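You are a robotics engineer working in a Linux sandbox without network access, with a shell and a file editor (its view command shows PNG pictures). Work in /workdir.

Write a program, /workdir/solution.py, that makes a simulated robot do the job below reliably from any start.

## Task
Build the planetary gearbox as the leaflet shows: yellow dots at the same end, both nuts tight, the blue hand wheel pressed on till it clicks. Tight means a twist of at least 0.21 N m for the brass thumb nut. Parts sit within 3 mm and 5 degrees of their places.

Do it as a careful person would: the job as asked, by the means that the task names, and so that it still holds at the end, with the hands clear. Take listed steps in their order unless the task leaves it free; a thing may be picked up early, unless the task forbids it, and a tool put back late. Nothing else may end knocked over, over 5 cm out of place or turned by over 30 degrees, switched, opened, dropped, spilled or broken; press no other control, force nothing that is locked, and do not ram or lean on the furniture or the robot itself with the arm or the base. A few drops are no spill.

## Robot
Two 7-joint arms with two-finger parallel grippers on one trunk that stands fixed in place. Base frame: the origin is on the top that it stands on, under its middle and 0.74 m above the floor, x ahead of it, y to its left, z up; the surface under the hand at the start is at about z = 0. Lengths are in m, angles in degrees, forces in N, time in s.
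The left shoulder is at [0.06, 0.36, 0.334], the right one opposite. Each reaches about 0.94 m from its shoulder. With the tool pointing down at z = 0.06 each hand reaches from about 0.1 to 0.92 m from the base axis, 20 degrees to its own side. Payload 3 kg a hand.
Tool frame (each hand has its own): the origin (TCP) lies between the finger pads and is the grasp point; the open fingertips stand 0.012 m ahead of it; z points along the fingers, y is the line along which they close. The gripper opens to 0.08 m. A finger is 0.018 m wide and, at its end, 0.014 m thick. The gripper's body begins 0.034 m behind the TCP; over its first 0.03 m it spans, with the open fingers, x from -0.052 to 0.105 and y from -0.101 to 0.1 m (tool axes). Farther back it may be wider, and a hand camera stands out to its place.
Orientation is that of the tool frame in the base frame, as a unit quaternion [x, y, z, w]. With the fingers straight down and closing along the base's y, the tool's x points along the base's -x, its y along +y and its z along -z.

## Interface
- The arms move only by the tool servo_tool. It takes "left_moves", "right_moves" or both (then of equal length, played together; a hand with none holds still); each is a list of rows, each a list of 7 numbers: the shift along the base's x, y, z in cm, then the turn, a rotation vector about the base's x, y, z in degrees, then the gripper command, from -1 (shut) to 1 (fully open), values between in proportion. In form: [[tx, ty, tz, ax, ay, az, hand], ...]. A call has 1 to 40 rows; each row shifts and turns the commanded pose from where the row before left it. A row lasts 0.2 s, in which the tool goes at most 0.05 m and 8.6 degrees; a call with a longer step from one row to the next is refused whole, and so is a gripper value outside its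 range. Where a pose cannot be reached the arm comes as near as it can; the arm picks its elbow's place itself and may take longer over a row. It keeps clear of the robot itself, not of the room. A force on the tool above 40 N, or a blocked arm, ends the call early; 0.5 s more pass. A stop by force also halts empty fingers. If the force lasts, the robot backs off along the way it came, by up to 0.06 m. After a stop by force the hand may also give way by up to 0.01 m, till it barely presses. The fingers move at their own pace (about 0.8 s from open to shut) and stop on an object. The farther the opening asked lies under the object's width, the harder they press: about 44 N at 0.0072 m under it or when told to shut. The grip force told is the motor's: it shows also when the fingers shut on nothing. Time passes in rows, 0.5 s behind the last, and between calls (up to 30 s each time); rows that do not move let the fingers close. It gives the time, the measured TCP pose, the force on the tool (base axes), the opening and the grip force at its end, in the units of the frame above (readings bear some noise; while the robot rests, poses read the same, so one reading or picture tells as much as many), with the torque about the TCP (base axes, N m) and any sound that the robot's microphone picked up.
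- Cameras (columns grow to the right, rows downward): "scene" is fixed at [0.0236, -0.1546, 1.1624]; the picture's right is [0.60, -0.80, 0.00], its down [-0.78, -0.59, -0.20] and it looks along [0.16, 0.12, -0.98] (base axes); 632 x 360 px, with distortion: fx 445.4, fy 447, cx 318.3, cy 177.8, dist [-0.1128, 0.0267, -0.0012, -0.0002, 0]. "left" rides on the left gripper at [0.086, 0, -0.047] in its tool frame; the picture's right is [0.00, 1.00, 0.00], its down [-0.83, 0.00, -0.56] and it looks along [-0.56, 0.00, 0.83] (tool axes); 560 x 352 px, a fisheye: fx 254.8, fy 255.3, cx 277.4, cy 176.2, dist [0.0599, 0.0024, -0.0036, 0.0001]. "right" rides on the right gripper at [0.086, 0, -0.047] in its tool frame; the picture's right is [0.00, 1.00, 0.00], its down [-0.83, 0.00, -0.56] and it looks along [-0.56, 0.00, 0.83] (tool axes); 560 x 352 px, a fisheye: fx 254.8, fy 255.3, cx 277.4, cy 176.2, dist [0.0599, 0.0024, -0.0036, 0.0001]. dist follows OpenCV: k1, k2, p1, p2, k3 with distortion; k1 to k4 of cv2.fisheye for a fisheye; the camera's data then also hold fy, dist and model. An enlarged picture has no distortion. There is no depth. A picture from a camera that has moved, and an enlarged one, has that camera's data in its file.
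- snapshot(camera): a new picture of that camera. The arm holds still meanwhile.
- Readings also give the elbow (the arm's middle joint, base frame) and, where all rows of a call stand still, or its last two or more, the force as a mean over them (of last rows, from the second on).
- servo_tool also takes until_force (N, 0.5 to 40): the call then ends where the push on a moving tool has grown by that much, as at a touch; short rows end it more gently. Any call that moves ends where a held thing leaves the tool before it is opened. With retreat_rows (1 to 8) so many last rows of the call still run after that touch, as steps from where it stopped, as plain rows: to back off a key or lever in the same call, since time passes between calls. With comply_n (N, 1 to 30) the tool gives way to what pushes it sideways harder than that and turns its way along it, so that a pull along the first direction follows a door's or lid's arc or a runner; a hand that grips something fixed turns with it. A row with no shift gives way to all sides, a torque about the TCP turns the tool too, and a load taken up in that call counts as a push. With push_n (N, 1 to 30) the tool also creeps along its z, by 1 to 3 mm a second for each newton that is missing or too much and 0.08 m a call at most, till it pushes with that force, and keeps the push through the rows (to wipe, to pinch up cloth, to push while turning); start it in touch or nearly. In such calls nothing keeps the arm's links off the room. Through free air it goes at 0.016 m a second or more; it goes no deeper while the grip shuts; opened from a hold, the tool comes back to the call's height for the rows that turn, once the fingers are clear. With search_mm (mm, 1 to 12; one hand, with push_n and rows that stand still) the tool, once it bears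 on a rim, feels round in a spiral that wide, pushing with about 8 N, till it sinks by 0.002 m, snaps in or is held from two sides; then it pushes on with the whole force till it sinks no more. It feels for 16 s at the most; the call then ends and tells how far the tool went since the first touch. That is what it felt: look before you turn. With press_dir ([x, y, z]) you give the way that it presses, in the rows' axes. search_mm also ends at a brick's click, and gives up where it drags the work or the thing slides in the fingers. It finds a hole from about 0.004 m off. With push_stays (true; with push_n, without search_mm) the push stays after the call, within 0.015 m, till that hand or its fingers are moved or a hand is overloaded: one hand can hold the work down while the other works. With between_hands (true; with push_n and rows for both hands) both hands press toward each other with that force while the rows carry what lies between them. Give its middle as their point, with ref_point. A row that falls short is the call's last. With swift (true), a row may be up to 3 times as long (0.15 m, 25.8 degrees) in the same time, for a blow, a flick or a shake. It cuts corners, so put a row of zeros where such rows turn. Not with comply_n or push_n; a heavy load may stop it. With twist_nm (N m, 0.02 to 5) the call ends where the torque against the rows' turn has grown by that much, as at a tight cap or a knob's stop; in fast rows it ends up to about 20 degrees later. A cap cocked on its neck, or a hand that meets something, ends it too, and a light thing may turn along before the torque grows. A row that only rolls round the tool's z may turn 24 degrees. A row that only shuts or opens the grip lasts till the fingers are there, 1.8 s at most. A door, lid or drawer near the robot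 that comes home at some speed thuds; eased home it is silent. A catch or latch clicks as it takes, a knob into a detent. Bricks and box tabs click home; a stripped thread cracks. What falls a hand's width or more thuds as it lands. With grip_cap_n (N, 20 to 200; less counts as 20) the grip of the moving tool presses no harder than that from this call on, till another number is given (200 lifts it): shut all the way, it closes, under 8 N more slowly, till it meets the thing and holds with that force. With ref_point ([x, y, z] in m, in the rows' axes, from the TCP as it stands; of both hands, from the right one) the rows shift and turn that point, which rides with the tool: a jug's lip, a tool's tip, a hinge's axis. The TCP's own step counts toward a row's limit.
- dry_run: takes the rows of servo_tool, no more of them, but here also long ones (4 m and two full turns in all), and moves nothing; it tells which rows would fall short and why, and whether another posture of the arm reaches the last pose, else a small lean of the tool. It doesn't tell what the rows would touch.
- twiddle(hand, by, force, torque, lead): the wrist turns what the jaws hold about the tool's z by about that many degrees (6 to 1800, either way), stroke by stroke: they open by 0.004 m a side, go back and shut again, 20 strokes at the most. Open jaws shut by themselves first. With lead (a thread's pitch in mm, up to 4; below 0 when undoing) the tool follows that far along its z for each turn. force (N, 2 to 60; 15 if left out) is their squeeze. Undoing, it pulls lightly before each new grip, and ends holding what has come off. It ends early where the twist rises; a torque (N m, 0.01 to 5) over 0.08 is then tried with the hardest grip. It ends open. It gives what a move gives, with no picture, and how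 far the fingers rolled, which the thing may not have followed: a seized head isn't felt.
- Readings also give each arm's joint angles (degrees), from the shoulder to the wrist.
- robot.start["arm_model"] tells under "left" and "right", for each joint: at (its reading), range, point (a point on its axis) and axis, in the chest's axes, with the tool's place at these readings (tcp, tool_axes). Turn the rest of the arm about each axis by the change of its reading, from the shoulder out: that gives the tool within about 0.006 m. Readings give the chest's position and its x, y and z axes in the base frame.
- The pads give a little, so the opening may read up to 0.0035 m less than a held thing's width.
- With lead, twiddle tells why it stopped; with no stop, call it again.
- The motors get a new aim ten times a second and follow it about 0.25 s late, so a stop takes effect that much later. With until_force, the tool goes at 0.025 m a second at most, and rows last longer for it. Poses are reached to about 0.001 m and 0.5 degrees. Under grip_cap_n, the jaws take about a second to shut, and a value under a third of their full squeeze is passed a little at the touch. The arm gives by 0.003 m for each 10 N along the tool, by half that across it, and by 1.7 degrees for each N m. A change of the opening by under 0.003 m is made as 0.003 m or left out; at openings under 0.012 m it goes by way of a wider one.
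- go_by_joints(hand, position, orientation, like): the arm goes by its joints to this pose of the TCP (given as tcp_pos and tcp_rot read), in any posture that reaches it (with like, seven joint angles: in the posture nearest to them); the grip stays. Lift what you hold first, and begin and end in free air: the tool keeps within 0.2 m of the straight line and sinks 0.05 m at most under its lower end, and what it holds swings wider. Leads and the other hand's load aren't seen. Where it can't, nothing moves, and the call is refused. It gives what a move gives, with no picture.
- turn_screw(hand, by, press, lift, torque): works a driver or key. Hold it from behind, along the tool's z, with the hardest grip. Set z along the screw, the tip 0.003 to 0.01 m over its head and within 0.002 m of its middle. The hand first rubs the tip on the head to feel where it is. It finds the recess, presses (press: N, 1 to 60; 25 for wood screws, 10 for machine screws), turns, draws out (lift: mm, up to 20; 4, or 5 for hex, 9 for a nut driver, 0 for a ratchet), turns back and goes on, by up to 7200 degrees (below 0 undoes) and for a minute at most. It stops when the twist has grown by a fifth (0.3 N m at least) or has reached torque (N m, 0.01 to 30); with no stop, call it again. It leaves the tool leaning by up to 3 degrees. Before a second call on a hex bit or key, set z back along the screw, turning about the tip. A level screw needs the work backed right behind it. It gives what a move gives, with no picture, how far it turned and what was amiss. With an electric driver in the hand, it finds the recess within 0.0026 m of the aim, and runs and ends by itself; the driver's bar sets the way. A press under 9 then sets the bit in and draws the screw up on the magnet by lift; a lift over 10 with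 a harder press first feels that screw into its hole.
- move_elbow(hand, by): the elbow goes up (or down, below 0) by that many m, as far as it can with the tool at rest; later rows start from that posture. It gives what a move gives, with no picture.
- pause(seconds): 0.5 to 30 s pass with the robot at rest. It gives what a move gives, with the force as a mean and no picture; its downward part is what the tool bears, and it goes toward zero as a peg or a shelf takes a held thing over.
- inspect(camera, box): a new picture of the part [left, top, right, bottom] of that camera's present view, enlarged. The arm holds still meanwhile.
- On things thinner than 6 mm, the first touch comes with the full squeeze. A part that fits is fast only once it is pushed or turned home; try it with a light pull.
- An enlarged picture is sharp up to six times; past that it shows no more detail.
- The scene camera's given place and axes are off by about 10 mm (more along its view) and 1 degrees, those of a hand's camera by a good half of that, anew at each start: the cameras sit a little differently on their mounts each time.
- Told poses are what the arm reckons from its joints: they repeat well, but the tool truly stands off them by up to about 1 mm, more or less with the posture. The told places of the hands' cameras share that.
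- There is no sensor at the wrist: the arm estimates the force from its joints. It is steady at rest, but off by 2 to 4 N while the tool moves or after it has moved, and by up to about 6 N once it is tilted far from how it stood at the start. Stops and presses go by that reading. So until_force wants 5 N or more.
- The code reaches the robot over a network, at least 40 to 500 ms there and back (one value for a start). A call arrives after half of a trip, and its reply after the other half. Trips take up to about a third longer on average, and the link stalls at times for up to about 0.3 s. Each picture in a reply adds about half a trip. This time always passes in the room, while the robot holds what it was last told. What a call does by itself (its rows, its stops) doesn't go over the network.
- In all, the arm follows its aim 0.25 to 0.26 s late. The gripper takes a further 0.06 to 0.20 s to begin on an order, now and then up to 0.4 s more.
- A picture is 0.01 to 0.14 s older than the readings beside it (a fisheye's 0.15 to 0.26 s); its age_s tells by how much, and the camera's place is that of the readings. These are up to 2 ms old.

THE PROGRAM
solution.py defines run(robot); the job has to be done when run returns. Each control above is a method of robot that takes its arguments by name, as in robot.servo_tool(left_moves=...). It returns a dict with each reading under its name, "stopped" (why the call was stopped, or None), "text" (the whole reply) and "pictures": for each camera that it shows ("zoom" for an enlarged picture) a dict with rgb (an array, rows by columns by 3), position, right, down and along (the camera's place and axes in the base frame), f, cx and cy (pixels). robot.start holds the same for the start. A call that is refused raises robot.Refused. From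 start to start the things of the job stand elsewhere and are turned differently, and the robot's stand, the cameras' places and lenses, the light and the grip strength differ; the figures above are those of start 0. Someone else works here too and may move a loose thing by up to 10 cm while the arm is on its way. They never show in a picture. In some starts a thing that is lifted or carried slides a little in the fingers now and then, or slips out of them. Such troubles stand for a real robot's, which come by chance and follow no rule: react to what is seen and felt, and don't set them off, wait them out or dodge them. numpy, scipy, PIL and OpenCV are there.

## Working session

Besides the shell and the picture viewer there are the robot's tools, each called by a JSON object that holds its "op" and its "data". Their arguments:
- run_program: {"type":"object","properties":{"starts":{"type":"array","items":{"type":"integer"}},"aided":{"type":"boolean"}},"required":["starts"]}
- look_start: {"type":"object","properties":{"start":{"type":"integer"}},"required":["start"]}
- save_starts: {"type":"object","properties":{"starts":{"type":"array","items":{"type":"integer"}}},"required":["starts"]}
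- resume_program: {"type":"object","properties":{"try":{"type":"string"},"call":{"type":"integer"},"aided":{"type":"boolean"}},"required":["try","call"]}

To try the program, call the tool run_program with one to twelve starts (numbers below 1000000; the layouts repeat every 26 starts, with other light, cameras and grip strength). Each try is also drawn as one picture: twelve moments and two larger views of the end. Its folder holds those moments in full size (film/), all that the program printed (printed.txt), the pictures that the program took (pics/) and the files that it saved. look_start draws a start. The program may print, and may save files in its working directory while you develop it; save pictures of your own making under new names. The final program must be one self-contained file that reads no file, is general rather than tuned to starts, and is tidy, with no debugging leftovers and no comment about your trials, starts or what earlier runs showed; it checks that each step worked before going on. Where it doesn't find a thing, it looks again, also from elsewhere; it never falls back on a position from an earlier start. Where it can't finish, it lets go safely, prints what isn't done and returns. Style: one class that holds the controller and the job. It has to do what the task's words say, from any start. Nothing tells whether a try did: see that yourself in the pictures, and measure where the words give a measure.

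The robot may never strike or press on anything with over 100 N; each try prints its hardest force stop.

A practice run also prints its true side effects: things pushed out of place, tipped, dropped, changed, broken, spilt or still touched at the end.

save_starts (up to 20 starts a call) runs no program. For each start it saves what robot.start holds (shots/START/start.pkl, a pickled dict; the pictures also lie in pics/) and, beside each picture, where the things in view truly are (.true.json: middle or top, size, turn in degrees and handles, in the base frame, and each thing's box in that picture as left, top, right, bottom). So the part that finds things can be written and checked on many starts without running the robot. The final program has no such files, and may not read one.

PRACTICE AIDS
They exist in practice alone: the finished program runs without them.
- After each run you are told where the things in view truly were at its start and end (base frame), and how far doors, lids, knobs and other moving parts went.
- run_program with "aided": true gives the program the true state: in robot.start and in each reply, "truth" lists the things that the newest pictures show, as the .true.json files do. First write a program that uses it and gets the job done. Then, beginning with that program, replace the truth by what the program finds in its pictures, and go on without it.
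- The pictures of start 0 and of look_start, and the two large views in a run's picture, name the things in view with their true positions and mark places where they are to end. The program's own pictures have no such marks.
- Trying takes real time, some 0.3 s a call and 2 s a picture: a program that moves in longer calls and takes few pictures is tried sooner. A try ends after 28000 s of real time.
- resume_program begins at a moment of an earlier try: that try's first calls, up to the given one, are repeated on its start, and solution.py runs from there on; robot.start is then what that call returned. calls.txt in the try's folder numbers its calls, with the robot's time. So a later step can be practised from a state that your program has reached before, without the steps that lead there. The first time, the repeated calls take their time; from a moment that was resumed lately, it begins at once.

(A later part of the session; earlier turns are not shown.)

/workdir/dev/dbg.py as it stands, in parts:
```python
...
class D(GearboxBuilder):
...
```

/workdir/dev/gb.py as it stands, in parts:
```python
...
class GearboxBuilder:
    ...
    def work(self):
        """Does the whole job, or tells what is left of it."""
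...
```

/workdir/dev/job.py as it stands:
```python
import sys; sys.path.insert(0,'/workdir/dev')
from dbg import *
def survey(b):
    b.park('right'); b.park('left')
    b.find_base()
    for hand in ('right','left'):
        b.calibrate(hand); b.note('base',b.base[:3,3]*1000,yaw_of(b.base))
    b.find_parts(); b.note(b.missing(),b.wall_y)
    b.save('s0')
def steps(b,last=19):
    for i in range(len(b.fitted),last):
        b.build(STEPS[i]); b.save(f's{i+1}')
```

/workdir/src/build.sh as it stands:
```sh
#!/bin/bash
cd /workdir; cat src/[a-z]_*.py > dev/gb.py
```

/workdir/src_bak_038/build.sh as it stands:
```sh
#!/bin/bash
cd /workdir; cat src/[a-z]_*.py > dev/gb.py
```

```bash
cd /workdir && cat src/d_survey.py
```

```text
    # ------------------------------------------------------------ finding things

    def robot_in(self, view):
        """The pixels of a view that the robot itself may cover."""
        covered = np.zeros(view.rgb.shape[:2], np.uint8)
        own = np.c_[self.ball_centres(self.link_poses(view.hand, view.joints[view.hand]))[0], ARM_BALLS[:, 4]]
        balls = np.r_[self.robot_balls(view.hand, view.joints[self.other(view.hand)]), own[ARM_LINKS < 4]]
        shell = unit(lattice(*[(-1, -0.4, 0.4, 1)] * 3))
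        fingers = np.r_[FINGER_POINTS + [0.004, 0, 0.004], FINGER_POINTS - [0.004, 0.004, 0], FINGER_POINTS + [0, 0.012, 0.004]]
        clouds = [ball[:3] + (ball[3] + 0.006) * shell for ball in balls]
        clouds += [carry(view.tool, (fingers + [0, view.opening / 2, 0]) * [1, side, 1]) for side in (-1, 1)]
        for cloud in clouds:
            cloud = cloud[carry(inverse(self.camera(view)), cloud)[:, 2] > 0.03]
            if len(cloud):
                cv2.fillConvexPoly(covered, cv2.convexHull(self.project(view, cloud).astype(np.int32)), 1)
        return covered > 0

    def table_in(self, view):
        """The cells of the map that a view shows, and those of them that are bare table."""
        grey = np.log(cv2.GaussianBlur(view.rgb, (0, 0), 1.6).mean(2) + 10)
        red, _, blue = cv2.split(np.log(cv2.GaussianBlur(view.rgb, (0, 0), 2.5) + 6))
        plain = np.ones(grey.shape, bool)
        for channel, limit in ((grey, 0.007), (red - blue, 0.004)):
            slope = np.hypot(cv2.Sobel(channel, -1, 1, 0), cv2.Sobel(channel, -1, 0, 1)) / 8
            plain &= slope < limit + 2.5 * np.percentile(slope, 25)
        layers = np.dstack([~self.robot_in(view), ndimage.binary_erosion(plain), grey]).astype(np.float32)
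        seen, plain, grey = cv2.split(self.sample(layers, self.project(view, MAP_POINTS)))
        seen = (seen > 0.9) & (length(MAP_POINTS[..., :2] - self.camera(view)[:2, 3]) < 0.55)
        labels, count = ndimage.label(ndimage.binary_opening(seen & (plain > 0.9)))
        trusted = labels[(self.bare & (MAP_X < 0.46) | MAP_MIDDLE) & (labels > 0)]
        if not len(trusted):
            return seen, labels < 0
        shades = ndimage.mean(grey, labels, np.arange(count + 1))
        table = (np.bincount(trusted, minlength=count + 1) > 250) & (np.abs(shades - np.median(shades[trusted])) < 0.45)
        return seen, table[labels]

    def map_table(self, view):
        """Adds a view to the map, and sets the walls where the bare table is last seen."""
        seen, bare = self.table_in(view)
        self.seen |= seen
        self.bare |= bare
        front = MAP_X[:, 0] < 0.5
        shown, open_ = self.seen[front].sum(0), ndimage.binary_erosion(self.bare[front], np.ones((1, 7))).sum(0)
        ends = (MAP_Y[0] < -0.5) & ((shown < 40) | (open_ < 0.25 * shown))
        self.wall_y = min(MAP_Y[0, ends].max(), -0.52)
        self.wall_x = np.clip(MAP_X[self.bare.sum(1) > 20, 0].max(initial=0) + 0.012, 0.7, 0.73)
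        return bare

    def spot(self, view, bare, kinds=PARTS):
        """Everything in a view that looks like a part, with a score each."""
        if bare.sum() < 1000:
            return []
        eye, level, cell = self.camera(view)[:3, 3], 0.018, 0.9 * MM
        table = MAP_POINTS[bare]
        corner = table[:, :2].min(0) - 0.02
        cells = ((table[:, :2].max(0) + 0.02 - corner) / cell).astype(int)
        slopes = self.slopes(self.from_above(view, level, corner, cell, cells), 0.9)
        white = np.median(self.sample(view.rgb, self.project(view, table[None, ::17]))[0], 0)
        found = []
        for kind in kinds:
            part = PARTS[kind]
            z, _, radii = part.mark
            gain = (eye[2] - level) / (eye[2] - z * MM)
            radii = np.array(radii) * MM * gain / cell
            u, v = np.meshgrid(*[np.arange(-int(radii.max()) - 2, int(radii.max()) + 3)] * 2)
            rings = np.clip(1 - np.abs(np.hypot(u, v) - radii[:, None, None]), 0, 1)
            rings = (rings / rings.sum((1, 2), keepdims=True)).mean(0) / (u * u + v * v + 1e-9)
            scores = (cv2.filter2D(slopes[..., 0], -1, rings * (u * u - v * v))
                      + cv2.filter2D(slopes[..., 1], -1, rings * 2 * u * v))
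            for peak in np.argwhere((scores > 0.55) & (scores == cv2.dilate(scores, np.ones((15, 15))))):
                mark = eye + (np.r_[corner + peak * cell, level] - eye) / gain
                if self.tint_misfit(view, kind, mark, white) > 1:
                    continue
                pose, score = upright(mark * [1, 1, 0]), scores[tuple(peak)]
                if part.radius > 0.04:
                    pose, score = self.fit_to_mark(view, kind, mark)
                if score > (0.78 if part.radius < 0.04 else 0.7 if part.mark[1][0] else 0.5) and self.bare_share(bare, pose, part.radius) > 0.35:
                    found.append(SimpleNamespace(kind=kind, pose=pose, score=score))
        return found

    def tint(self, view, centre, radius, white):
        """Redness, blueness and brightness of a level ring, against the table's colour."""
        ring = self.project(view, centre + radius * MM * heading(np.arange(0, 360, 15)))
        red, green, blue = (np.median(self.sample(view.rgb, ring[None])[0], 0) + 2) / (white + 2)
        total = red + green + blue
        return np.array([(red - green) / total, (blue - green) / total, np.log(total / 3)])

    def tint_misfit(self, view, kind, mark, white):
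        """Under one where the colours round a mark are those of its part."""
        return max(np.max(np.abs(self.tint(view, mark, radius, white) - TINTS[name][0]) / TINTS[name][1])
                   for radius, name in PARTS[kind].tints)

    def fit_to_mark(self, view, kind, mark):
        """The pose of a large part whose rim or yellow dot is known, and how well its edges fit."""
        z, offset, _ = PARTS[kind].mark
        yaws = np.arange(0, 360, 3.0 if offset[0] else 360.0)
        pose = self.search(view, kind, upright(mark - turn('z', yaws) @ [*offset, z] * MM, yaws), 2 * MM, 1.2 * MM)
        fit = self.refine(view, kind, pose, (0.01, 0.01, 0.01, 0.1, 0.1, 5), width=2.5 * MM)
        centre = self.on_level(view, self.project(view, carry(fit.pose, np.array([[0, 0, z * MM]])))[0], z * MM)
        shown = len(self.visible_edges(view, kind, fit.pose)) / len(PARTS[kind].edges)
        return upright(centre * [1, 1, 0], yaw_of(fit.pose)), (fit.support + 0.15) * min(1, shown / 0.5)

    def bare_share(self, bare, pose, radius):
        """On what share of its sides a thing has bare table next to it."""
        around = pose[:3, 3] + (radius + np.array([0.01, 0.02, 0.03]))[:, None, None] * heading(np.arange(0, 360, 10))
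        return self.sample(bare.astype(np.float32), (around[..., 1::-1] - MAP_CORNER[::-1]) / MAP_CELL).max(0).mean()

    def overlap(self, a, b):
        """Whether two parts would stand in each other."""
        first, second = self.columns_of(a.kind, a.pose), self.columns_of(b.kind, b.pose)
        return (cdist(first[:, :2], second[:, :2]) - first[:, 2:3] - second[:, 2]).min() < -0.004

    def take_stock(self, sightings):
        """Adds parts to the list of loose ones, the large and the clear ones first."""
        for part in sorted(sightings, key=lambda part: -part.score - (PARTS[part.kind].radius > 0.04)):
            others = self.loose + [SimpleNamespace(kind='base', pose=self.base)]
            if part.kind in self.missing() and not any(self.overlap(part, other) for other in others):
                self.loose.append(part)

    def forget(self, part):
        """Strikes a part off the list, and takes the table where it stood as bare."""
        before = self.explained(0.018)
        self.loose = [other for other in self.loose if other is not part]
        self.bare |= before & ~self.explained(0.018)

    def missing(self):
        """The kinds of part of which some are neither built in nor seen on the table."""
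        known = ['base'] + [part.kind for part in self.loose] + [kind for kind, _ in self.fitted]
        return [kind for kind, part in PARTS.items() if known.count(kind) < part.count]

    def explained(self, margin):
        """The cells of the map at or near a known part or the robot's feet."""
        feet = [(*arm.shoulder[:2], 0.11, 0, 0) for arm in self.arms.values()] + [(0, 0, 0.09, 0, 0)]
        cells = np.zeros(MAP_SHAPE, np.uint8)
        for x, y, radius, _, _ in np.r_[self.columns(), feet]:
            row, column = np.round(([x, y] - MAP_CORNER) / MAP_CELL).astype(int).tolist()
            cv2.circle(cells, (column, row), int((radius + margin) / MAP_CELL), 1, -1)
        return cells > 0

    def map_clutter(self):
        """Distances to the other things on the bench: low ones in front, and leaflets that lean back."""
        taken = ndimage.binary_opening(~self.bare & ~self.explained(0.018) & (MAP_X > 0.12), iterations=3)
        labels = ndimage.label(taken)[0]
        taken = (taken & (np.bincount(labels.ravel()) > 1500)[labels])[::2, ::2]
        cell = 2 * MAP_CELL
        heights = np.minimum(0.065, 2.5 * cell * ndimage.distance_transform_edt(taken))
        for row in range(int(0.46 / cell), len(taken)):
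            before = ndimage.maximum_filter1d(heights[row - 1], 1 if row % 3 else 3)
            heights[row] = taken[row] * np.minimum(before + LEAFLET_SLOPE * cell, 0.28)
        heights[int(0.46 / cell):] -= 0.015
        self.clutter = ndimage.distance_transform_edt(heights[..., None] <= cell * np.arange(81) + 0.001, cell)

    # ------------------------------------------------------------ looking round

    def viewpoints(self, hand, point, distance, leans):
        """Free tool poses from which the camera faces a point, the steepest first."""
        lean, yaw = lattice(leans, sorted(np.arange(-180, 180, 20), key=abs)).T
        poses = pointing_down([0, 0, 0], yaw, lean)
        poses = shifted(poses, point - carry(poses @ self.arms[hand].mount, np.array([[0, 0.1 * -distance, distance]]))[:, 0])
        return poses[np.minimum(*self.hand_gap(hand, poses, 0.08, self.columns())) > 0.03]

    def go_to_one(self, hand, poses, among):
        """Goes to whichever of the first few reachable poses suits the arm best."""
        options = []
        for pose in poses:
            found = self.posture(hand, [pose])
            if found and self.travel_gap(hand, found[1])[0] > 0.02:
                options.append((found[0] + 0.02 * len(options), found[1]))
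            if len(options) >= among:
                break
        for _, joints in sorted(options, key=lambda option: option[0])[:3]:
            if self.travel(hand, joints):
                return not self.servo(hand, self.still(hand, 1))
        return False

    def wide_view(self, hands, place, shuffled=False):
        """A view of the table round a place, by the first hand that gets there, or None."""
        point = np.array([*place[:2], 0.0])
        for hand, distance in [(hand, distance) for distance in (0.37, 0.28) for hand in hands]:
            self.park(self.other(hand))
            self.arms[hand].opening = 0.0 if self.arms[hand].load else 0.08
            poses = self.viewpoints(hand, point, distance, (34, 20, 6, -8))
            if self.go_to_one(hand, self.random.permutation(poses) if shuffled else poses, 3 if shuffled else 12):
                return self.look(hand, point, 0.61 * distance)
        return None

    @staticmethod
    def hands_for(place):
        return HANDS if place[1] > -0.05 else HANDS[::-1]

    def doubtful_places(self):
        """Places worth another look: things not made out, then table not seen, then anywhere."""
        inside = (MAP_Y > self.wall_y + 0.03) & (MAP_Y < 0.5) & (MAP_X > 0.04) & (MAP_X < self.wall_x - 0.04)
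        unknown = ndimage.binary_opening(~self.bare & ~self.explained(0.018) & inside, iterations=3)
        labels, count = ndimage.label(unknown)
        sizes = np.bincount(labels.ravel())
        places = [MAP_POINTS[labels == k].mean(0) for k in range(1, count + 1) if sizes[k] < 6000]
        unseen = ndimage.distance_transform_edt(unknown & ~self.seen)
        while unseen.max() > 6:
            places.append(MAP_POINTS[np.unravel_index(unseen.argmax(), MAP_SHAPE)])
            unseen[length(MAP_POINTS - places[-1]) < 0.15] = 0
        return places + list(self.random.permutation(lattice((0.2, 0.45), np.arange(self.wall_y + 0.15, 0.4, 0.2), [0])))

    def look_again(self, enough, first=()):
        """Takes further views of the table, and hands them out one by one, till there is enough."""
        visited = []
        while not enough() and len(visited) < 16:
            fresh = [place for place in [*first, *self.doubtful_places()]
                     if all(length(place - old) > 0.06 for old in visited)]
            if not fresh:
                return
            visited.append(fresh[0])
            view = self.wide_view(self.hands_for(fresh[0]), fresh[0], shuffled=len(visited) > 1)
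            if view:
                yield view

    def look_round(self, part):
        """Takes another view of the table round a part, to know better how much room there is."""
        view = self.wide_view(self.hands_for(part.pose[:3, 3]), part.pose[:3, 3], shuffled=True)
        if view:
            self.map_table(view)
            self.map_clutter()

    def look_over_table(self):
        """Takes wide views with both cameras, as they are told to sit."""
        for hand in HANDS:
            for place in SURVEY[hand]:
                view = self.wide_view([hand], place) if place[1] > self.wall_y - 0.03 else None
                if view:
                    self.views.append(view)
                    self.map_table(view)

    def find_base(self, near=()):
        """Finds the base in the wide views or, when it has been moved, in new ones near its old place."""
        sightings = [base for view in ([] if near else self.views)
                     for base in self.spot(view, self.table_in(view)[1], ['base'])]
        for view in self.look_again(lambda: sightings, near):
            self.views.append(view)
            sightings += self.spot(view, self.map_table(view), ['base'])
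        if not sightings:
            raise Stuck('the base was not found')
        self.base = max(sightings, key=lambda base: base.score).pose
        self.note('base found', self.base[:3, 3] * 1000, yaw_of(self.base))

    def find_parts(self):
        """Reads the views again with the measured cameras, and looks further for what they lack."""
        self.seen[:], self.bare[:] = False, False
        self.take_stock([part for view in self.views for part in self.spot(view, self.map_table(view))])
        for view in self.look_again(lambda: not self.missing()):
            self.take_stock(self.spot(view, self.map_table(view), self.missing()))
        self.map_clutter()

    def shot(self, view, pose, widths):
        """The base's pose in a camera's axes, fitted from a guess."""
        for width in widths:
            fit = self.refine(view, 'base', pose, (0.02, 0.02, 0.02, 3, 3, 5), width=width)
            pose = fit.pose
        spread = inverse(fit.weight + np.eye(6)) + np.diag([0.0004] * 3 + [0.002] * 3) ** 2
        return SimpleNamespace(view=view, base=inverse(self.camera(view)) @ pose, support=fit.support,
                               weight=np.linalg.cholesky(inverse(spread)).T)

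    def shots_of_base(self, hand):
        """Shots of the base from unlike tool poses."""
        centre = self.base[:3, 3] + [0, 0, 0.02]
        self.park(self.other(hand))
        poses, shots = self.viewpoints(hand, centre, 0.25, (0, 28, -14)), []
        for attempt in range(8):
            if len(shots) == 5 or not len(poses):
                break
            novelty = np.min([np.full(len(poses), 9.0)] + [length((poses - shot.view.tool)[:, :3, :3].reshape(-1, 9))
                                                           for shot in shots], 0)
            poses = poses[np.argsort(-novelty, kind='stable')]
            if not self.go_to_one(hand, poses, 3):
                break
            view = self.look(hand, centre, 0.125)
            poses = poses[length((poses - view.tool)[:, :3, :3].reshape(-1, 9)) > 0.1]
            pose = self.search(view, 'base', self.base @ upright([0, 0, 0], np.arange(-6, 7, 1.5)), 0.035, 1.5 * MM)
            shot = self.shot(view, pose, (6 * MM, 2 * MM))
            if shot.support > 0.5:
                shots.append(shot)
        return shots

    def agree(self, hand, shots):
        """Sets the camera's mount and the base's pose that suit some shots best, and tells how far each is off."""
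        arm, base = self.arms[hand], self.base

        def misses(x):
            mount = nudged(arm.told_mount, x[:6])
            return np.concatenate([x / [0.01, 0.01, 0.01, 0.02, 0.02, 0.02, 0.05, 0.05, 0.0001, 0.001, 0.001, 0.2]]
                                  + [shot.weight @ difference(shot.view.tool @ mount @ shot.base, nudged(base, x[6:]))
                                     for shot in shots])

        fit = least_squares(misses, np.zeros(12), x_scale=0.001, loss='soft_l1')
        arm.mount, self.base = nudged(arm.told_mount, fit.x[:6]), on_table(nudged(base, fit.x[6:]))
        off = np.abs(fit.fun[12:]).reshape(-1, 6).max(1)
        self.note('calib', hand, (fit.x[:6] * 1000).round(1), np.array([shot.support for shot in shots]), off.round(1))
        return off

    def settle(self, hand, shots):
        """Fits each shot again from what all of them say, and tells whether enough of them agree."""
        for _ in range(2):
            self.agree(hand, shots)
            shots = [self.shot(shot.view, self.base, (1.5 * MM,)) for shot in shots]
        while len(shots) > 3:
            off = self.agree(hand, shots)
            if off.max() < 4:
                return True
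            shots.pop(off.argmax())
        return False

    def calibrate(self, hand):
        """Measures how a camera sits on its hand, from views of the base."""
        for attempt in range(4):
            shots = self.shots_of_base(hand)
            if len(shots) > 3 and self.settle(hand, shots):
                return
            self.arms[hand].mount = self.arms[hand].told_mount
            self.find_base([self.base[:3, 3]])
        raise Stuck(f'the {hand} camera could not be measured')
```

```bash
cd /workdir && bash src/build.sh && cat > dev/driver.py <<'EOF'
import os; os.environ['OMP_NUM_THREADS']='1'; os.environ['OPENBLAS_NUM_THREADS']='1'
import sys; sys.path.insert(0,'/workdir/dev')
from job import *
def run(robot):
    b=D(robot); b.limit=4500; b.work()
EOF
cp dev/driver.py solution.py; python3 -c "
import sys; sys.path.insert(0,'dev'); import job"; cat dev/sum.sh; df -h /workdir | tail -1; du -sh runs
```

```text
#!/bin/bash
# short digest of a run's log
for R in "$@"; do echo "== $R $(grep -c REFUSED $R/log.txt) refused; $(tail -n 1 $R/printed.txt | cut -c1-70)"
grep -E "survey|LOST|TRUTH|SOUND|stop:|searched|twists|True \[" $R/log.txt | grep -vE "as was asked|amount asked|snap" | cut -c1-170
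python3 - $R <<'P'
import sys,re,numpy as np
L=open(sys.argv[1]+'/log.txt').read().split('\n')
for key in ('close','in hand','base [','seated'):
    rows=[l for l in L if '] '+key in l]
    A=[(l.split()[0][1:],[float(x) for x in re.findall(r'-?\d+\.\d*',l.split('] ',1)[1])]) for l in rows]
    if not A: continue
    sup=np.array([a[-1] for _,a in A]); big=[f"{n}:{np.round(a[:-1],1).tolist()}/{a[-1]}" for n,a in A if a[-1]<.6 or max(map(abs,a[:-1]))>(5 if key=='close' else 2.2) and not (key=='seated' and 6<a[2]<9)]
    print(f'{key:8} n={len(A)} sup {sup.min():.2f}/{np.median(sup):.2f}',*big[:8])
print('turned at',*[l.split()[0][1:] for l in L if '] turned' in l],'grip',[l.split()[5] for l in L if 'gripped' in l][:1],'calib',*[l.split()[-1] for l in L if 'calib' in l],L[-2][:30])
P
done
/dev/vda        252G  7.7G   74G  10% /
6.2G	runs
```

{"op": "run_program", "data": {"starts": [31,33,37,38,65,45,48,50,52], "aided": true}}

```text
start 31: the program ran to its end; ended at 1263 s after 713 calls; force stops 0; side effects: none; picture: runs/048_start31/film.png
truly, at the start (base frame, m): gearbox base middle [0.305, -0.19, 0.049], turned -90.0 degrees; sun gear middle [0.167, -0.147, 0.01], turned -127.0 degrees; planet gear middle [0.184, -0.015, 0.01], turned -49.0 degrees; planet gear middle [0.164, 0.044, 0.01], turned 89.0 degrees; planet gear middle [0.118, 0.183, 0.01], turned 60.0 degrees; planet gear middle [0.29, 0.028, 0.01], turned -169.0 degrees; planet gear middle [0.252, -0.037, 0.01], turned -162.0 degrees; planet gear middle [0.285, 0.103, 0.01], turned -134.0 degrees; lower ring gear middle [0.439, 0.086, 0.032], turned 46.0 degrees; upper ring gear middle [0.464, -0.498, 0.027], turned -16.0 degrees; pin bridge middle [0.426, -0.103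, 0.013], turned -87.0 degrees; bearing bridge middle [0.43, -0.318, 0.004], turned -89.0 degrees; spacer sleeve middle [0.092, -0.181, 0.013], turned -29.0 degrees; spacer sleeve middle [0.136, -0.249, 0.013], turned -9.0 degrees; spacer sleeve middle [0.317, -0.327, 0.013], turned 85.0 degrees; spacer sleeve middle [0.15, -0.458, 0.013], turned 36.0 degrees
truly, at the end (base frame, m): gearbox base middle [0.304, -0.189, 0.049], turned -90.0 degrees; planet gear middle [0.327, -0.176, 0.024], turned 60.0 degrees; planet gear middle [0.304, -0.216, 0.056], turned 130.0 degrees; planet gear middle [0.28, -0.176, 0.056], turned 107.0 degrees; planet gear middle [0.281, -0.175, 0.024], turned -179.0 degrees; planet gear middle [0.327, -0.175, 0.056], turned 177.0 degrees; lower ring gear middle [0.305, -0.189, 0.046], turned -3.0 degrees; upper ring gear middle [0.304, -0.189, 0.073], turned 23.0 degrees; pin bridge middle [0.304, -0.193, 0.052], turned -90.0 degrees; bearing bridge middle [0.304, -0.193, 0.076], turned -90.0 degrees; ball bearing middle [0.304, -0.189, 0.08], turned 48.0 degrees; brass thumb nut middle [0.304, -0.259, 0.087], turned -163.0 degrees; brass thumb nut middle [0.304, -0.127, 0.087], turned 127.0 degrees; hand wheel middle [0.304, -0.189, 0.097], turned 96.0 degrees
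The gearbox is built: both nuts are tight and the hand wheel has clicked.

start 33: the program ran to its end; ended at 1403 s after 919 calls; force stops 0; side effects: none; picture: runs/048_start33/film.png
truly, at the start (base frame, m): gearbox base middle [0.184, 0.027, 0.049], turned 20.0 degrees; sun gear middle [0.211, 0.169, 0.01], turned 49.0 degrees; planet gear middle [0.047, 0.228, 0.01], turned 99.0 degrees; planet gear middle [0.157, 0.256, 0.01], turned 23.0 degrees; planet gear middle [0.28, 0.444, 0.01], turned 132.0 degrees; planet gear middle [0.356, 0.256, 0.01], turned -164.0 degrees; planet gear middle [0.245, 0.257, 0.01], turned -175.0 degrees; planet gear middle [0.364, 0.341, 0.01], turned -167.0 degrees; lower ring gear middle [0.495, 0.286, 0.032], turned 110.0 degrees; upper ring gear middle [0.435, -0.337, 0.027], turned -46.0 degrees; pin bridge middle [0.387, 0.08, 0.013], turned 175.0 degrees; bearing bridge middle [0.449, -0.158, 0.004], turned -118.0 degrees; spacer sleeve middle [0.081, -0.088, 0.013], turned -162.0 degrees; spacer sleeve middle [0.207, -0.29, 0.013], turned 55.0 degrees; spacer sleeve middle [0.302, -0.308, 0.013], turned 56.0 degrees; spacer sleeve middle [0.08, -0.179, 0.013], turned -4.0 degrees
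truly, at the end (base frame, m): gearbox base middle [0.184, 0.027, 0.049], turned 20.0 degrees; sun gear middle [0.183, 0.026, 0.024], turned 109.0 degrees; planet gear middle [0.179, 0.0, 0.056], turned -150.0 degrees; planet gear middle [0.163, 0.044, 0.056], turned 42.0 degrees; planet gear middle [0.209, 0.035, 0.056], turned 42.0 degrees; planet gear middle [0.163, 0.044, 0.024], turned -170.0 degrees; planet gear middle [0.209, 0.036, 0.024], turned -170.0 degrees; planet gear middle [0.179, 0.0, 0.024], turned 167.0 degrees; lower ring gear middle [0.184, 0.026, 0.046], turned 21.0 degrees; upper ring gear middle [0.184, 0.027, 0.073], turned 11.0 degrees; pin bridge middle [0.187, 0.028, 0.052], turned 20.0 degrees; bearing bridge middle [0.188, 0.028, 0.076], turned 20.0 degrees; spacer sleeve middle [0.125, 0.005, 0.026], turned -142.0 degrees; spacer sleeve middle [0.25, 0.051, 0.059], turned 66.0 degrees; spacer sleeve middle [0.249, 0.05, 0.026], turned 84.0 degrees; spacer sleeve middle [0.126, 0.006, 0.059], turned -33.0 degrees
The gearbox is built: both nuts are tight and the hand wheel has clicked.

start 37: the program ran to its end; ended at 1070 s after 680 calls; force stops 0; side effects: none; picture: runs/048_start37/film.png
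truly, at the start (base frame, m): gearbox base middle [0.308, -0.195, 0.049], turned -85.0 degrees; sun gear middle [0.327, 0.026, 0.01], turned -147.0 degrees; planet gear middle [0.186, -0.039, 0.01], turned 103.0 degrees; planet gear middle [0.136, 0.024, 0.01], turned 42.0 degrees; planet gear middle [0.163, 0.118, 0.01], turned 111.0 degrees; planet gear middle [0.232, 0.037, 0.01], turned -100.0 degrees; planet gear middle [0.301, 0.139, 0.01], turned -138.0 degrees; planet gear middle [0.209, 0.223, 0.01], turned -108.0 degrees; lower ring gear middle [0.436, 0.108, 0.032], turned 115.0 degrees; upper ring gear middle [0.458, -0.538, 0.027], turned -31.0 degrees; pin bridge middle [0.441, -0.095, 0.013], turned -88.0 degrees; bearing bridge middle [0.429, -0.331, 0.004], turned -101.0 degrees; spacer sleeve middle [0.258, -0.614, 0.013], turned 104.0 degrees; spacer sleeve middle [0.204, -0.166, 0.013], turned 144.0 degrees; spacer sleeve middle [0.268, -0.332, 0.013], turned -63.0 degrees; spacer sleeve middle [0.207, -0.219, 0.013], turned 12.0 degrees
truly, at the end (base frame, m): gearbox base middle [0.307, -0.195, 0.049], turned -84.0 degrees; sun gear middle [0.307, -0.195, 0.024], turned -149.0 degrees; planet gear middle [0.309, -0.222, 0.024], turned 63.0 degrees; planet gear middle [0.329, -0.179, 0.056], turned 67.0 degrees; planet gear middle [0.329, -0.18, 0.024], turned 15.0 degrees; planet gear middle [0.31, -0.222, 0.056], turned -150.0 degrees; planet gear middle [0.283, -0.184, 0.056], turned -103.0 degrees; lower ring gear middle [0.307, -0.195, 0.046], turned 88.0 degrees; upper ring gear middle [0.307, -0.195, 0.073], turned 38.0 degrees; pin bridge middle [0.308, -0.199, 0.052], turned -84.0 degrees; bearing bridge middle [0.308, -0.199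, 0.076], turned -85.0 degrees; spacer sleeve middle [0.301, -0.134, 0.059], turned -101.0 degrees; spacer sleeve middle [0.301, -0.133, 0.026], turned 159.0 degrees; ball bearing middle [0.307, -0.195, 0.08], turned -46.0 degrees; brass thumb nut middle [0.314, -0.265, 0.087], turned 55.0 degrees; brass thumb nut middle [0.301, -0.133, 0.087], turned 37.0 degrees
The gearbox is built: both nuts are tight and the hand wheel has clicked.

start 38: the program ran to its end; ended at 1104 s after 607 calls; force stops 0; side effects: none; picture: runs/048_start38/film.png
truly, at the start (base frame, m): gearbox base middle [0.306, -0.214, 0.049], turned -87.0 degrees; sun gear middle [0.151, -0.057, 0.01], turned -151.0 degrees; planet gear middle [0.095, 0.039, 0.01], turned 130.0 degrees; planet gear middle [0.194, 0.104, 0.01], turned 150.0 degrees; planet gear middle [0.127, 0.237, 0.01], turned -9.0 degrees; planet gear middle [0.174, 0.011, 0.01], turned -56.0 degrees; planet gear middle [0.255, 0.06, 0.01], turned -153.0 degrees; planet gear middle [0.332, 0.101, 0.01], turned -99.0 degrees; lower ring gear middle [0.447, 0.078, 0.032], turned -59.0 degrees; upper ring gear middle [0.46, -0.584, 0.027], turned -30.0 degrees; pin bridge middle [0.463, -0.094, 0.013], turned 103.0 degrees; bearing bridge middle [0.447, -0.311, 0.004], turned -89.0 degrees; spacer sleeve middle [0.402, -0.202, 0.013], turned -17.0 degrees; spacer sleeve middle [0.524, -0.464, 0.013], turned 172.0 degrees; ball bearing middle [0.251, -0.366, 0.006], turned -8.0 degrees; brass thumb nut middle [0.313, -0.372, 0.008], turned -19.0 degrees
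truly, at the end (base frame, m): gearbox base middle [0.304, -0.213, 0.049], turned -87.0 degrees; planet gear middle [0.281, -0.201, 0.056], turned 88.0 degrees; planet gear middle [0.306, -0.24, 0.056], turned 136.0 degrees; planet gear middle [0.327, -0.198, 0.056], turned 89.0 degrees; planet gear middle [0.327, -0.198, 0.024], turned -111.0 degrees; planet gear middle [0.28, -0.201, 0.024], turned -109.0 degrees; lower ring gear middle [0.305, -0.213, 0.046], turned -95.0 degrees; upper ring gear middle [0.305, -0.213, 0.073], turned -7.0 degrees; pin bridge middle [0.305, -0.217, 0.052], turned -87.0 degrees; bearing bridge middle [0.304, -0.217, 0.076], turned -87.0 degrees; spacer sleeve middle [0.308, -0.283, 0.026], turned -24.0 degrees; spacer sleeve middle [0.301, -0.151, 0.059], turned 5.0 degrees; spacer sleeve middle [0.308, -0.283, 0.059], turned 110.0 degrees; ball bearing middle [0.305, -0.213, 0.08], turned 44.0 degrees; brass thumb nut middle [0.309, -0.283, 0.087], turned -20.0 degrees; brass thumb nut middle [0.301, -0.151, 0.087], turned -47.0 degrees
The gearbox is built: both nuts are tight and the hand wheel has clicked.

start 65: the program ran to its end; ended at 774 s after 448 calls; force stops 0; side effects: none; picture: runs/048_start65/film.png
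truly, at the start (base frame, m): gearbox base middle [0.279, -0.118, 0.049], turned -69.0 degrees; sun gear middle [0.258, 0.1, 0.01], turned 85.0 degrees; planet gear middle [0.298, 0.173, 0.01], turned 53.0 degrees; planet gear middle [0.122, 0.179, 0.01], turned 118.0 degrees; planet gear middle [0.241, 0.305, 0.01], turned -69.0 degrees; planet gear middle [0.368, 0.078, 0.01], turned 110.0 degrees; planet gear middle [0.424, 0.289, 0.01], turned -148.0 degrees; planet gear middle [0.34, 0.244, 0.01], turned -32.0 degrees; lower ring gear middle [0.485, 0.191, 0.032], turned 92.0 degrees; upper ring gear middle [0.414, -0.405, 0.027], turned 45.0 degrees; pin bridge middle [0.466, -0.004, 0.013], turned 80.0 degrees; bearing bridge middle [0.425, -0.203, 0.004], turned -81.0 degrees; spacer sleeve middle [0.494, -0.225, 0.013], turned -65.0 degrees; spacer sleeve middle [0.076, -0.202, 0.013], turned 169.0 degrees; spacer sleeve middle [0.229, -0.316, 0.013], turned 51.0 degrees; spacer sleeve middle [0.284, -0.313, 0.013], turned 66.0 degrees
truly, at the end (base frame, m): gearbox base middle [0.279, -0.118, 0.049], turned -69.0 degrees; sun gear middle [0.279, -0.118, 0.024], turned 93.0 degrees; planet gear middle [0.252, -0.114, 0.024], turned 68.0 degrees; planet gear middle [0.288, -0.144, 0.056], turned 170.0 degrees; planet gear middle [0.253, -0.114, 0.056], turned 2.0 degrees; planet gear middle [0.289, -0.143, 0.024], turned 43.0 degrees; planet gear middle [0.295, -0.097, 0.024], turned -149.0 degrees; planet gear middle [0.297, -0.098, 0.056], turned -46.0 degrees; lower ring gear middle [0.279, -0.118, 0.046], turned 49.0 degrees; upper ring gear middle [0.279, -0.118, 0.073], turned 110.0 degrees; pin bridge middle [0.281, -0.122, 0.052], turned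 -69.0 degrees; bearing bridge middle [0.425, -0.203, 0.004], turned -81.0 degrees; spacer sleeve middle [0.257, -0.061, 0.026], turned -77.0 degrees; spacer sleeve middle [0.195, -0.137, 0.009], turned 173.0 degrees; spacer sleeve middle [0.304, -0.184, 0.059], turned 125.0 degrees; spacer sleeve middle [0.304, -0.184, 0.026], turned 87.0 degrees
Stopped, because a spacer sleeve was not found. Not done: spacer sleeve, bearing bridge, ball bearing, thumb nut, thumb nut, hand wheel.

start 45: the program ran to its end; ended at 877 s after 501 calls; force stops 0; side effects: none; picture: runs/048_start45/film.png
truly, at the start (base frame, m): gearbox base middle [0.273, -0.202, 0.049], turned -94.0 degrees; sun gear middle [0.207, -0.048, 0.01], turned 79.0 degrees; planet gear middle [0.259, 0.014, 0.01], turned 120.0 degrees; planet gear middle [0.149, 0.062, 0.01], turned 148.0 degrees; planet gear middle [0.101, 0.191, 0.01], turned -115.0 degrees; planet gear middle [0.434, 0.051, 0.01], turned -19.0 degrees; planet gear middle [0.336, 0.029, 0.01], turned 79.0 degrees; planet gear middle [0.234, 0.106, 0.01], turned -162.0 degrees; lower ring gear middle [0.545, 0.14, 0.032], turned -60.0 degrees; upper ring gear middle [0.567, -0.487, 0.027], turned -4.0 degrees; pin bridge middle [0.435, -0.104, 0.013], turned -87.0 degrees; bearing bridge middle [0.42, -0.311, 0.004], turned 112.0 degrees; spacer sleeve middle [0.204, -0.576, 0.013], turned 163.0 degrees; spacer sleeve middle [0.301, -0.528, 0.013], turned 33.0 degrees; spacer sleeve middle [0.16, -0.26, 0.013], turned -77.0 degrees; spacer sleeve middle [0.194, -0.394, 0.013], turned 168.0 degrees
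truly, at the end (base frame, m): gearbox base middle [0.273, -0.202, 0.049], turned -94.0 degrees; planet gear middle [0.272, -0.228, 0.056], turned 106.0 degrees; planet gear middle [0.251, -0.186, 0.056], turned -72.0 degrees; planet gear middle [0.251, -0.187, 0.024], turned -17.0 degrees; planet gear middle [0.297, -0.19, 0.024], turned 127.0 degrees; planet gear middle [0.297, -0.19, 0.056], turned -108.0 degrees; lower ring gear middle [0.273, -0.202, 0.046], turned -101.0 degrees; upper ring gear middle [0.273, -0.202, 0.073], turned 91.0 degrees; pin bridge middle [0.273, -0.205, 0.052], turned -94.0 degrees; bearing bridge middle [0.42, -0.311, 0.004], turned 112.0 degrees; spacer sleeve middle [0.278, -0.14, 0.026], turned -101.0 degrees; spacer sleeve middle [0.268, -0.271, 0.026], turned 50.0 degrees; spacer sleeve middle [0.16, -0.26, 0.013], turned -77.0 degrees; spacer sleeve middle [0.268, -0.272, 0.059], turned -167.0 degrees; ball bearing middle [0.026, -0.117, 0.006], turned 51.0 degrees; brass thumb nut middle [0.309, -0.357, 0.008], turned 168.0 degrees
Stopped, because no hand can get at a spacer sleeve. Not done: spacer sleeve, bearing bridge, ball bearing, thumb nut, thumb nut, hand wheel.

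start 48: the program ran to its end; ended at 511 s after 328 calls; force stops 0; side effects: none; picture: runs/048_start48/film.png
truly, at the start (base frame, m): gearbox base middle [0.208, -0.104, 0.049], turned 2.0 degrees; sun gear middle [0.115, 0.096, 0.01], turned 128.0 degrees; planet gear middle [0.172, 0.046, 0.01], turned 76.0 degrees; planet gear middle [0.114, 0.211, 0.01], turned -30.0 degrees; planet gear middle [0.33, 0.25, 0.01], turned 101.0 degrees; planet gear middle [0.343, 0.117, 0.01], turned 172.0 degrees; planet gear middle [0.233, 0.14, 0.01], turned 178.0 degrees; planet gear middle [0.275, 0.27, 0.01], turned 173.0 degrees; lower ring gear middle [0.457, 0.208, 0.032], turned -132.0 degrees; upper ring gear middle [0.525, -0.404, 0.027], turned 22.0 degrees; pin bridge middle [0.36, 0.0, 0.013], turned 88.0 degrees; bearing bridge middle [0.422, -0.188, 0.004], turned -82.0 degrees; spacer sleeve middle [0.489, -0.147, 0.013], turned 22.0 degrees; spacer sleeve middle [0.454, -0.012, 0.013], turned -21.0 degrees; spacer sleeve middle [0.327, -0.173, 0.013], turned 167.0 degrees; spacer sleeve middle [0.498, -0.273, 0.013], turned 102.0 degrees
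truly, at the end (base frame, m): gearbox base middle [0.208, -0.104, 0.049], turned 2.0 degrees; planet gear middle [0.089, 0.274, 0.01], turned -46.0 degrees; planet gear middle [0.235, -0.103, 0.057], turned 112.0 degrees; planet gear middle [0.194, -0.081, 0.024], turned 121.0 degrees; planet gear middle [0.193, -0.082, 0.057], turned -124.0 degrees; lower ring gear middle [0.208, -0.104, 0.046], turned 164.0 degrees; upper ring gear middle [0.525, -0.404, 0.027], turned 22.0 degrees; pin bridge middle [0.212, -0.104, 0.052], turned 2.0 degrees; bearing bridge middle [0.422, -0.188, 0.004], turned -82.0 degrees; spacer sleeve middle [0.489, -0.147, 0.013], turned 22.0 degrees; spacer sleeve middle [0.146, -0.106, 0.027], turned -117.0 degrees; spacer sleeve middle [0.278, -0.102, 0.027], turned 170.0 degrees; spacer sleeve middle [0.498, -0.273, 0.013], turned 102.0 degrees; ball bearing middle [0.258, -0.296, 0.006], turned 104.0 degrees; brass thumb nut middle [0.355, -0.334, 0.008], turned -69.0 degrees; brass thumb nut middle [0.371, -0.412, 0.008], turned 15.0 degrees
Stopped, because no hand can get at a planet gear. Not done: planet gear, upper ring gear, spacer sleeve, spacer sleeve, bearing bridge, ball bearing, thumb nut, thumb nut, hand wheel.

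start 50: the program ran to its end; ended at 1009 s after 658 calls; force stops 0; side effects: none; picture: runs/048_start50/film.png
truly, at the start (base frame, m): gearbox base middle [0.29, -0.084, 0.049], turned -91.0 degrees; sun gear middle [0.2, 0.008, 0.01], turned 11.0 degrees; planet gear middle [0.12, 0.066, 0.01], turned 55.0 degrees; planet gear middle [0.069, 0.16, 0.01], turned -136.0 degrees; planet gear middle [0.21, 0.148, 0.01], turned 137.0 degrees; planet gear middle [0.249, 0.081, 0.01], turned 175.0 degrees; planet gear middle [0.301, 0.196, 0.01], turned -102.0 degrees; planet gear middle [0.214, 0.31, 0.01], turned -25.0 degrees; lower ring gear middle [0.48, 0.209, 0.032], turned -101.0 degrees; upper ring gear middle [0.458, -0.359, 0.027], turned -174.0 degrees; pin bridge middle [0.437, 0.018, 0.013], turned -101.0 degrees; bearing bridge middle [0.441, -0.163, 0.004], turned 114.0 degrees; spacer sleeve middle [0.088, -0.158, 0.013], turned 146.0 degrees; spacer sleeve middle [0.189, -0.307, 0.013], turned 31.0 degrees; spacer sleeve middle [0.247, -0.322, 0.013], turned -80.0 degrees; spacer sleeve middle [0.315, -0.413, 0.013], turned 111.0 degrees
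truly, at the end (base frame, m): gearbox base middle [0.289, -0.083, 0.049], turned -91.0 degrees; planet gear middle [0.312, -0.071, 0.024], turned -69.0 degrees; planet gear middle [0.312, -0.07, 0.056], turned -166.0 degrees; planet gear middle [0.266, -0.07, 0.024], turned 171.0 degrees; planet gear middle [0.289, -0.111, 0.056], turned -119.0 degrees; planet gear middle [0.266, -0.07, 0.056], turned -23.0 degrees; lower ring gear middle [0.289, -0.083, 0.046], turned -144.0 degrees; upper ring gear middle [0.288, -0.083, 0.073], turned -126.0 degrees; pin bridge middle [0.289, -0.088, 0.052], turned -91.0 degrees; bearing bridge middle [0.289, -0.088, 0.076], turned -91.0 degrees; spacer sleeve middle [0.288, -0.154, 0.026], turned -39.0 degrees; spacer sleeve middle [0.288, -0.153, 0.059], turned 180.0 degrees; ball bearing middle [0.289, -0.083, 0.08], turned -87.0 degrees; brass thumb nut middle [0.29, -0.021, 0.087], turned -149.0 degrees; brass thumb nut middle [0.288, -0.153, 0.087], turned -60.0 degrees; hand wheel middle [0.289, -0.083, 0.097], turned 110.0 degrees
The gearbox is built: both nuts are tight and the hand wheel has clicked.

start 52: the program ran to its end; ended at 948 s after 609 calls; force stops 0; side effects: none; picture: runs/048_start52/film.png
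truly, at the start (base frame, m): gearbox base middle [0.322, -0.176, 0.049], turned -95.0 degrees; sun gear middle [0.148, -0.177, 0.01], turned -163.0 degrees; planet gear middle [0.146, -0.106, 0.01], turned 93.0 degrees; planet gear middle [0.082, 0.112, 0.01], turned 41.0 degrees; planet gear middle [0.113, 0.231, 0.01], turned -77.0 degrees; planet gear middle [0.236, 0.016, 0.01], turned 73.0 degrees; planet gear middle [0.205, 0.101, 0.01], turned -20.0 degrees; planet gear middle [0.285, 0.104, 0.01], turned -113.0 degrees; lower ring gear middle [0.429, 0.054, 0.032], turned -1.0 degrees; upper ring gear middle [0.434, -0.533, 0.027], turned 30.0 degrees; pin bridge middle [0.443, -0.113, 0.013], turned -86.0 degrees; bearing bridge middle [0.447, -0.318, 0.004], turned 105.0 degrees; spacer sleeve middle [0.182, -0.552, 0.013], turned -77.0 degrees; spacer sleeve middle [0.361, -0.369, 0.013], turned 50.0 degrees; spacer sleeve middle [0.203, -0.507, 0.013], turned -124.0 degrees; spacer sleeve middle [0.147, -0.253, 0.013], turned -114.0 degrees
truly, at the end (base frame, m): gearbox base middle [0.321, -0.176, 0.049], turned -95.0 degrees; planet gear middle [0.346, -0.165, 0.056], turned -160.0 degrees; planet gear middle [0.299, -0.161, 0.056], turned -54.0 degrees; planet gear middle [0.345, -0.164, 0.024], turned 109.0 degrees; planet gear middle [0.319, -0.203, 0.056], turned -147.0 degrees; lower ring gear middle [0.321, -0.175, 0.046], turned -23.0 degrees; upper ring gear middle [0.32, -0.175, 0.073], turned 85.0 degrees; pin bridge middle [0.321, -0.18, 0.052], turned -95.0 degrees; bearing bridge middle [0.321, -0.179, 0.076], turned -95.0 degrees; spacer sleeve middle [0.315, -0.245, 0.026], turned 75.0 degrees; spacer sleeve middle [0.315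, -0.245, 0.059], turned -119.0 degrees; ball bearing middle [0.321, -0.175, 0.08], turned -45.0 degrees; brass thumb nut middle [0.315, -0.245, 0.087], turned 138.0 degrees; brass thumb nut middle [0.326, -0.114, 0.087], turned -167.0 degrees; hand wheel middle [0.32, -0.175, 0.097], turned -109.0 degrees
The gearbox is built: both nuts are tight and the hand wheel has clicked.
```

```bash
cd /workdir; for s in 65 45 48; do echo "=== $s"; grep -E "LOST|TRUTH|HEMMED|SOUND|REFUSED" runs/048_start$s/log.txt | cut -c1-200; tail -n 14 runs/048_start$s/log.txt | cut -c1-200; done
```

```text
=== 65
[239 411s 670r]   SOUND heard thud
[239 411s 670r]   TRUTH new planet gear [215.  10.  10.] [0.033, 0.033, 0.019] tcp [215.9   1.5 131. ]
[239 412s 670r] LOST 0.0
[386 660s 1093r]   SOUND heard thud
[386 660s 1093r]   TRUTH new spacer sleeve [ 195. -137.    9.] [0.018, 0.017, 0.025] tcp [ 164.6 -166.4  118. ]
[386 663s 1093r] LOST 0.0
[370 634s 1042r] above [-0.34 -0.02 55.44  0.17  0.08 -0.16] [-1.2, -2.9, -0.5] [0.32, -0.09, 0.17] 16.5
[371 636s 1046r] down [-0.24 -0.12 45.54  0.18 -0.4  -0.16] [-0.8, -1.6, -0.5] [0.06, 0.08, 0.1] 16.5
[372 642s 1067r] down [ 0.46 -0.62 -0.26  0.02 -0.41 -0.16] [-2.3, 1.8, 5.5] [0.06, -0.01, 0.36] 16.5
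[375 646s 1075r] seated [ 0.08 -0.    0.83 -0.16 -0.44 -0.  ] 0.99
[375 646s 1075r] saved s13 1075
[375 646s 1076r] PLAN spacer sleeve left 4.0 False [  75.45 -202.86] [ 22.  45.  62. 128. -72.  33.  35.]
[380 653s 1082r] close spacer sleeve [0.16 0.83 0.16] 0.99
[383 658s 1085r] at grip [-0.52 -0.57 -0.12] None
[384 659s 1086r] gripped 17.0 28.4 [-1.6, -2.4, 0.2]
[385 660s 1089r] station 0.85 0.0 [  60.    9.    5.  133.    1.   52. -175.]
[386 660s 1093r]   stop: stopped (left hand): the held thing left the tool; the commanded pose is now the measured one
[386 660s 1093r]   SOUND heard thud
[386 660s 1093r]   TRUTH new spacer sleeve [ 195. -137.    9.] [0.018, 0.017, 0.025] tcp [ 164.6 -166.4  118. ]
[386 663s 1093r] LOST 0.0
=== 45
[61 98s 129r] HEMMED spacer sleeve [ 160.07 -260.02] 4.9
[142 219s 320r]   TRUTH new planet gear [391.  67.  10.] [0.033, 0.033, 0.019] tcp [434.8  52.   53.4]
[143 220s 322r]   TRUTH new planet gear [379.  71.  10.] [0.033, 0.033, 0.019] tcp [434.2  51.9  23.6]
[472 822s 1287r] at grip [-0.35 -0.31 -0.39] None
[473 823s 1288r] gripped 16.4 38.1 [1.0, -1.4, 2.3]
[474 825s 1291r] station 0.93 0.0 [ 35.  35.  35. 110.  18.  31. -85.]
[477 829s 1297r]   true load [ -6.4    0.08 -10.04] [18. 17. 25.] {'yaw': -167.0, 'tilt': 0, 'foot_top_z': [0.125, 0.15]}
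[478 829s 1298r] in hand 0 [-0.45  0.46  0.27 -0.22 -0.28 -0.  ] 0.97
[479 829s 1301r] base [-0.42  0.7   0.03  0.    0.02 -0.04] 0.88
[481 831s 1303r] above [-0.23 -0.12 55.68 -0.03 -0.02 -0.04] [1.9, -0.9, 1.6] [-0.02, 0.23, -0.12] 16.4
[482 834s 1308r] down [-0.13  0.08 45.28 -0.03 -0.02 -0.04] [1.5, -1.3, 2.3] [0.27, 0.22, 0.0] 16.4
[483 839s 1320r] down [ 0.27  0.18 24.28 -0.03 -0.02 -0.04] [2.5, -1.2, 1.5] [0.17, 0.24, -0.09] 16.4
[484 843s 1331r] down [-0.13  0.18 11.08 -0.03 -0.02 -0.04] [1.5, 0.0, 2.0] [0.12, 0.09, 0.03] 16.4
[485 846s 1339r] down [ 0.07  0.18  2.78 -0.03 -0.02 -0.04] [1.3, 0.5, 2.3] [0.03, 0.4, -0.01] 16.4
[486 847s 1345r] down [ 0.17  0.08  0.18  0.01 -0.12 -0.05] [0.7, 1.6, 6.2] [0.1, 0.25, -0.2] 16.4
[489 851s 1352r] seated [ 0.08  0.28  0.46 -0.65 -0.5  -0.  ] 1.0
[489 851s 1352r] saved s13 1352
=== 48
[308 478s 763r]   TRUTH new planet gear [ 89. 274.  10.] [0.033, 0.033, 0.019] tcp [113.2 211.7  55.2]
[294 460s 730r] base [ 0.4   0.8  -0.15 -0.05  0.02 -0.2 ] 0.96
[296 462s 733r] above [-0.46  0.28 22.72 -0.24  0.03  0.05] [-0.3, -0.6, 1.4] [0.06, -0.16, 0.18] 16.5
[297 465s 738r] down [ 0.14  0.18 12.02 -0.24  0.03  0.05] [1.1, -0.7, 2.5] [0.18, 0.17, 0.01] 16.5
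[298 467s 743r] down [ 0.04  0.08  6.32 -0.24  0.03  0.05] [0.0, -1.2, 2.3] [0.14, -0.05, 0.13] 16.5
[299 470s 749r] down [ 0.04  0.28  0.82 -0.22  0.03 -0.11] [-0.6, -1.9, 1.2] [0.07, -0.04, 0.26] 16.5
[302 473s 754r] seated [-0.16 -0.26  0.23  0.54 -0.42  0.  ] 0.81
[302 473s 754r] saved s10 754
[302 473s 756r] PLAN planet gear right 3.92 False [113.46 210.  ] [ 59.  25.  24. 130.   5.  18. -55.]
[306 478s 761r] close planet gear [-0.3   1.1   0.06] 0.78
[308 478s 763r]   TRUTH new planet gear [ 89. 274.  10.] [0.033, 0.033, 0.019] tcp [113.2 211.7  55.2]
[309 482s 765r] at grip [-0.06  0.31  0.28] None
[310 484s 766r] gripped 0.0 22.2 [-1.4, -1.7, 0.2]
[312 487s 769r] PLAN planet gear right 3.81 False [113.16 211.09] [ 57.  25.  26. 129.   3.  18. -53.]
[314 489s 772r] close planet gear [-3.16 20.5   0.01] 0.04
```

```bash
cd /workdir && for s in 31 33 37 38 50 52; do echo "=== $s"; grep -E "LOST|TRUTH|HEMMED|aside|REFUSED" runs/048_start$s/log.txt | cut -c1-160; grep -c "turned" runs/048_start$s/log.txt; done
```

```text
=== 31
[148 245s 370r]   TRUTH new lower ring gear [496. 158.  32.] [0.096, 0.097, 0.064] tcp [437.8  86.3 137.5]
[368 621s 1023r]   TRUTH new spacer sleeve [400. -61.  13.] [0.018, 0.017, 0.025] tcp [397.6 -53.9  30.2]
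2
=== 33
REFUSED go_by_joints [ -38.   22.  105.  142.  -25.   70. -155.] it found no way there; nothing moved
REFUSED go_by_joints [ -37.   16.   93.  137.  -19.   39. -164.] it found no way there; nothing moved
REFUSED go_by_joints [ -35.   26.  114.  128.  -25.   90. -153.] it found no way there; nothing moved
REFUSED go_by_joints [ -37.   25.  111.  138.  -28.   75. -131.] it found no way there; nothing moved
REFUSED go_by_joints [-30.  31. 109. 142. -31.  84. -87.] it found no way there; nothing moved
REFUSED go_by_joints [-21.  18.  93. 144. -27.  70. -95.] it found no way there; nothing moved
REFUSED go_by_joints [-21.  17. 103. 132. -62.  66. -72.] it found no way there; nothing moved
REFUSED go_by_joints [-16.  21.  91. 144. -49.  67. -83.] it found no way there; nothing moved
9
=== 37
[68 112s 144r]   TRUTH new sun gear [281. -32.  10.] [0.027, 0.027, 0.019] tcp [327.7  25.2  52.9]
[69 114s 146r]   TRUTH new sun gear [275. -39.  10.] [0.027, 0.027, 0.019] tcp [327.4  25.5  23.1]
[674 1059s 2076r] aside 0
4
=== 38
2
=== 50
[85 127s 170r]   TRUTH new planet gear [317. 116.  10.] [0.033, 0.033, 0.019] tcp [249.   81.8  53.7]
3
=== 52
[124 178s 253r]   TRUTH new planet gear [251. 184.  10.] [0.033, 0.033, 0.019] tcp [284.7 103.4  53. ]
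3
```

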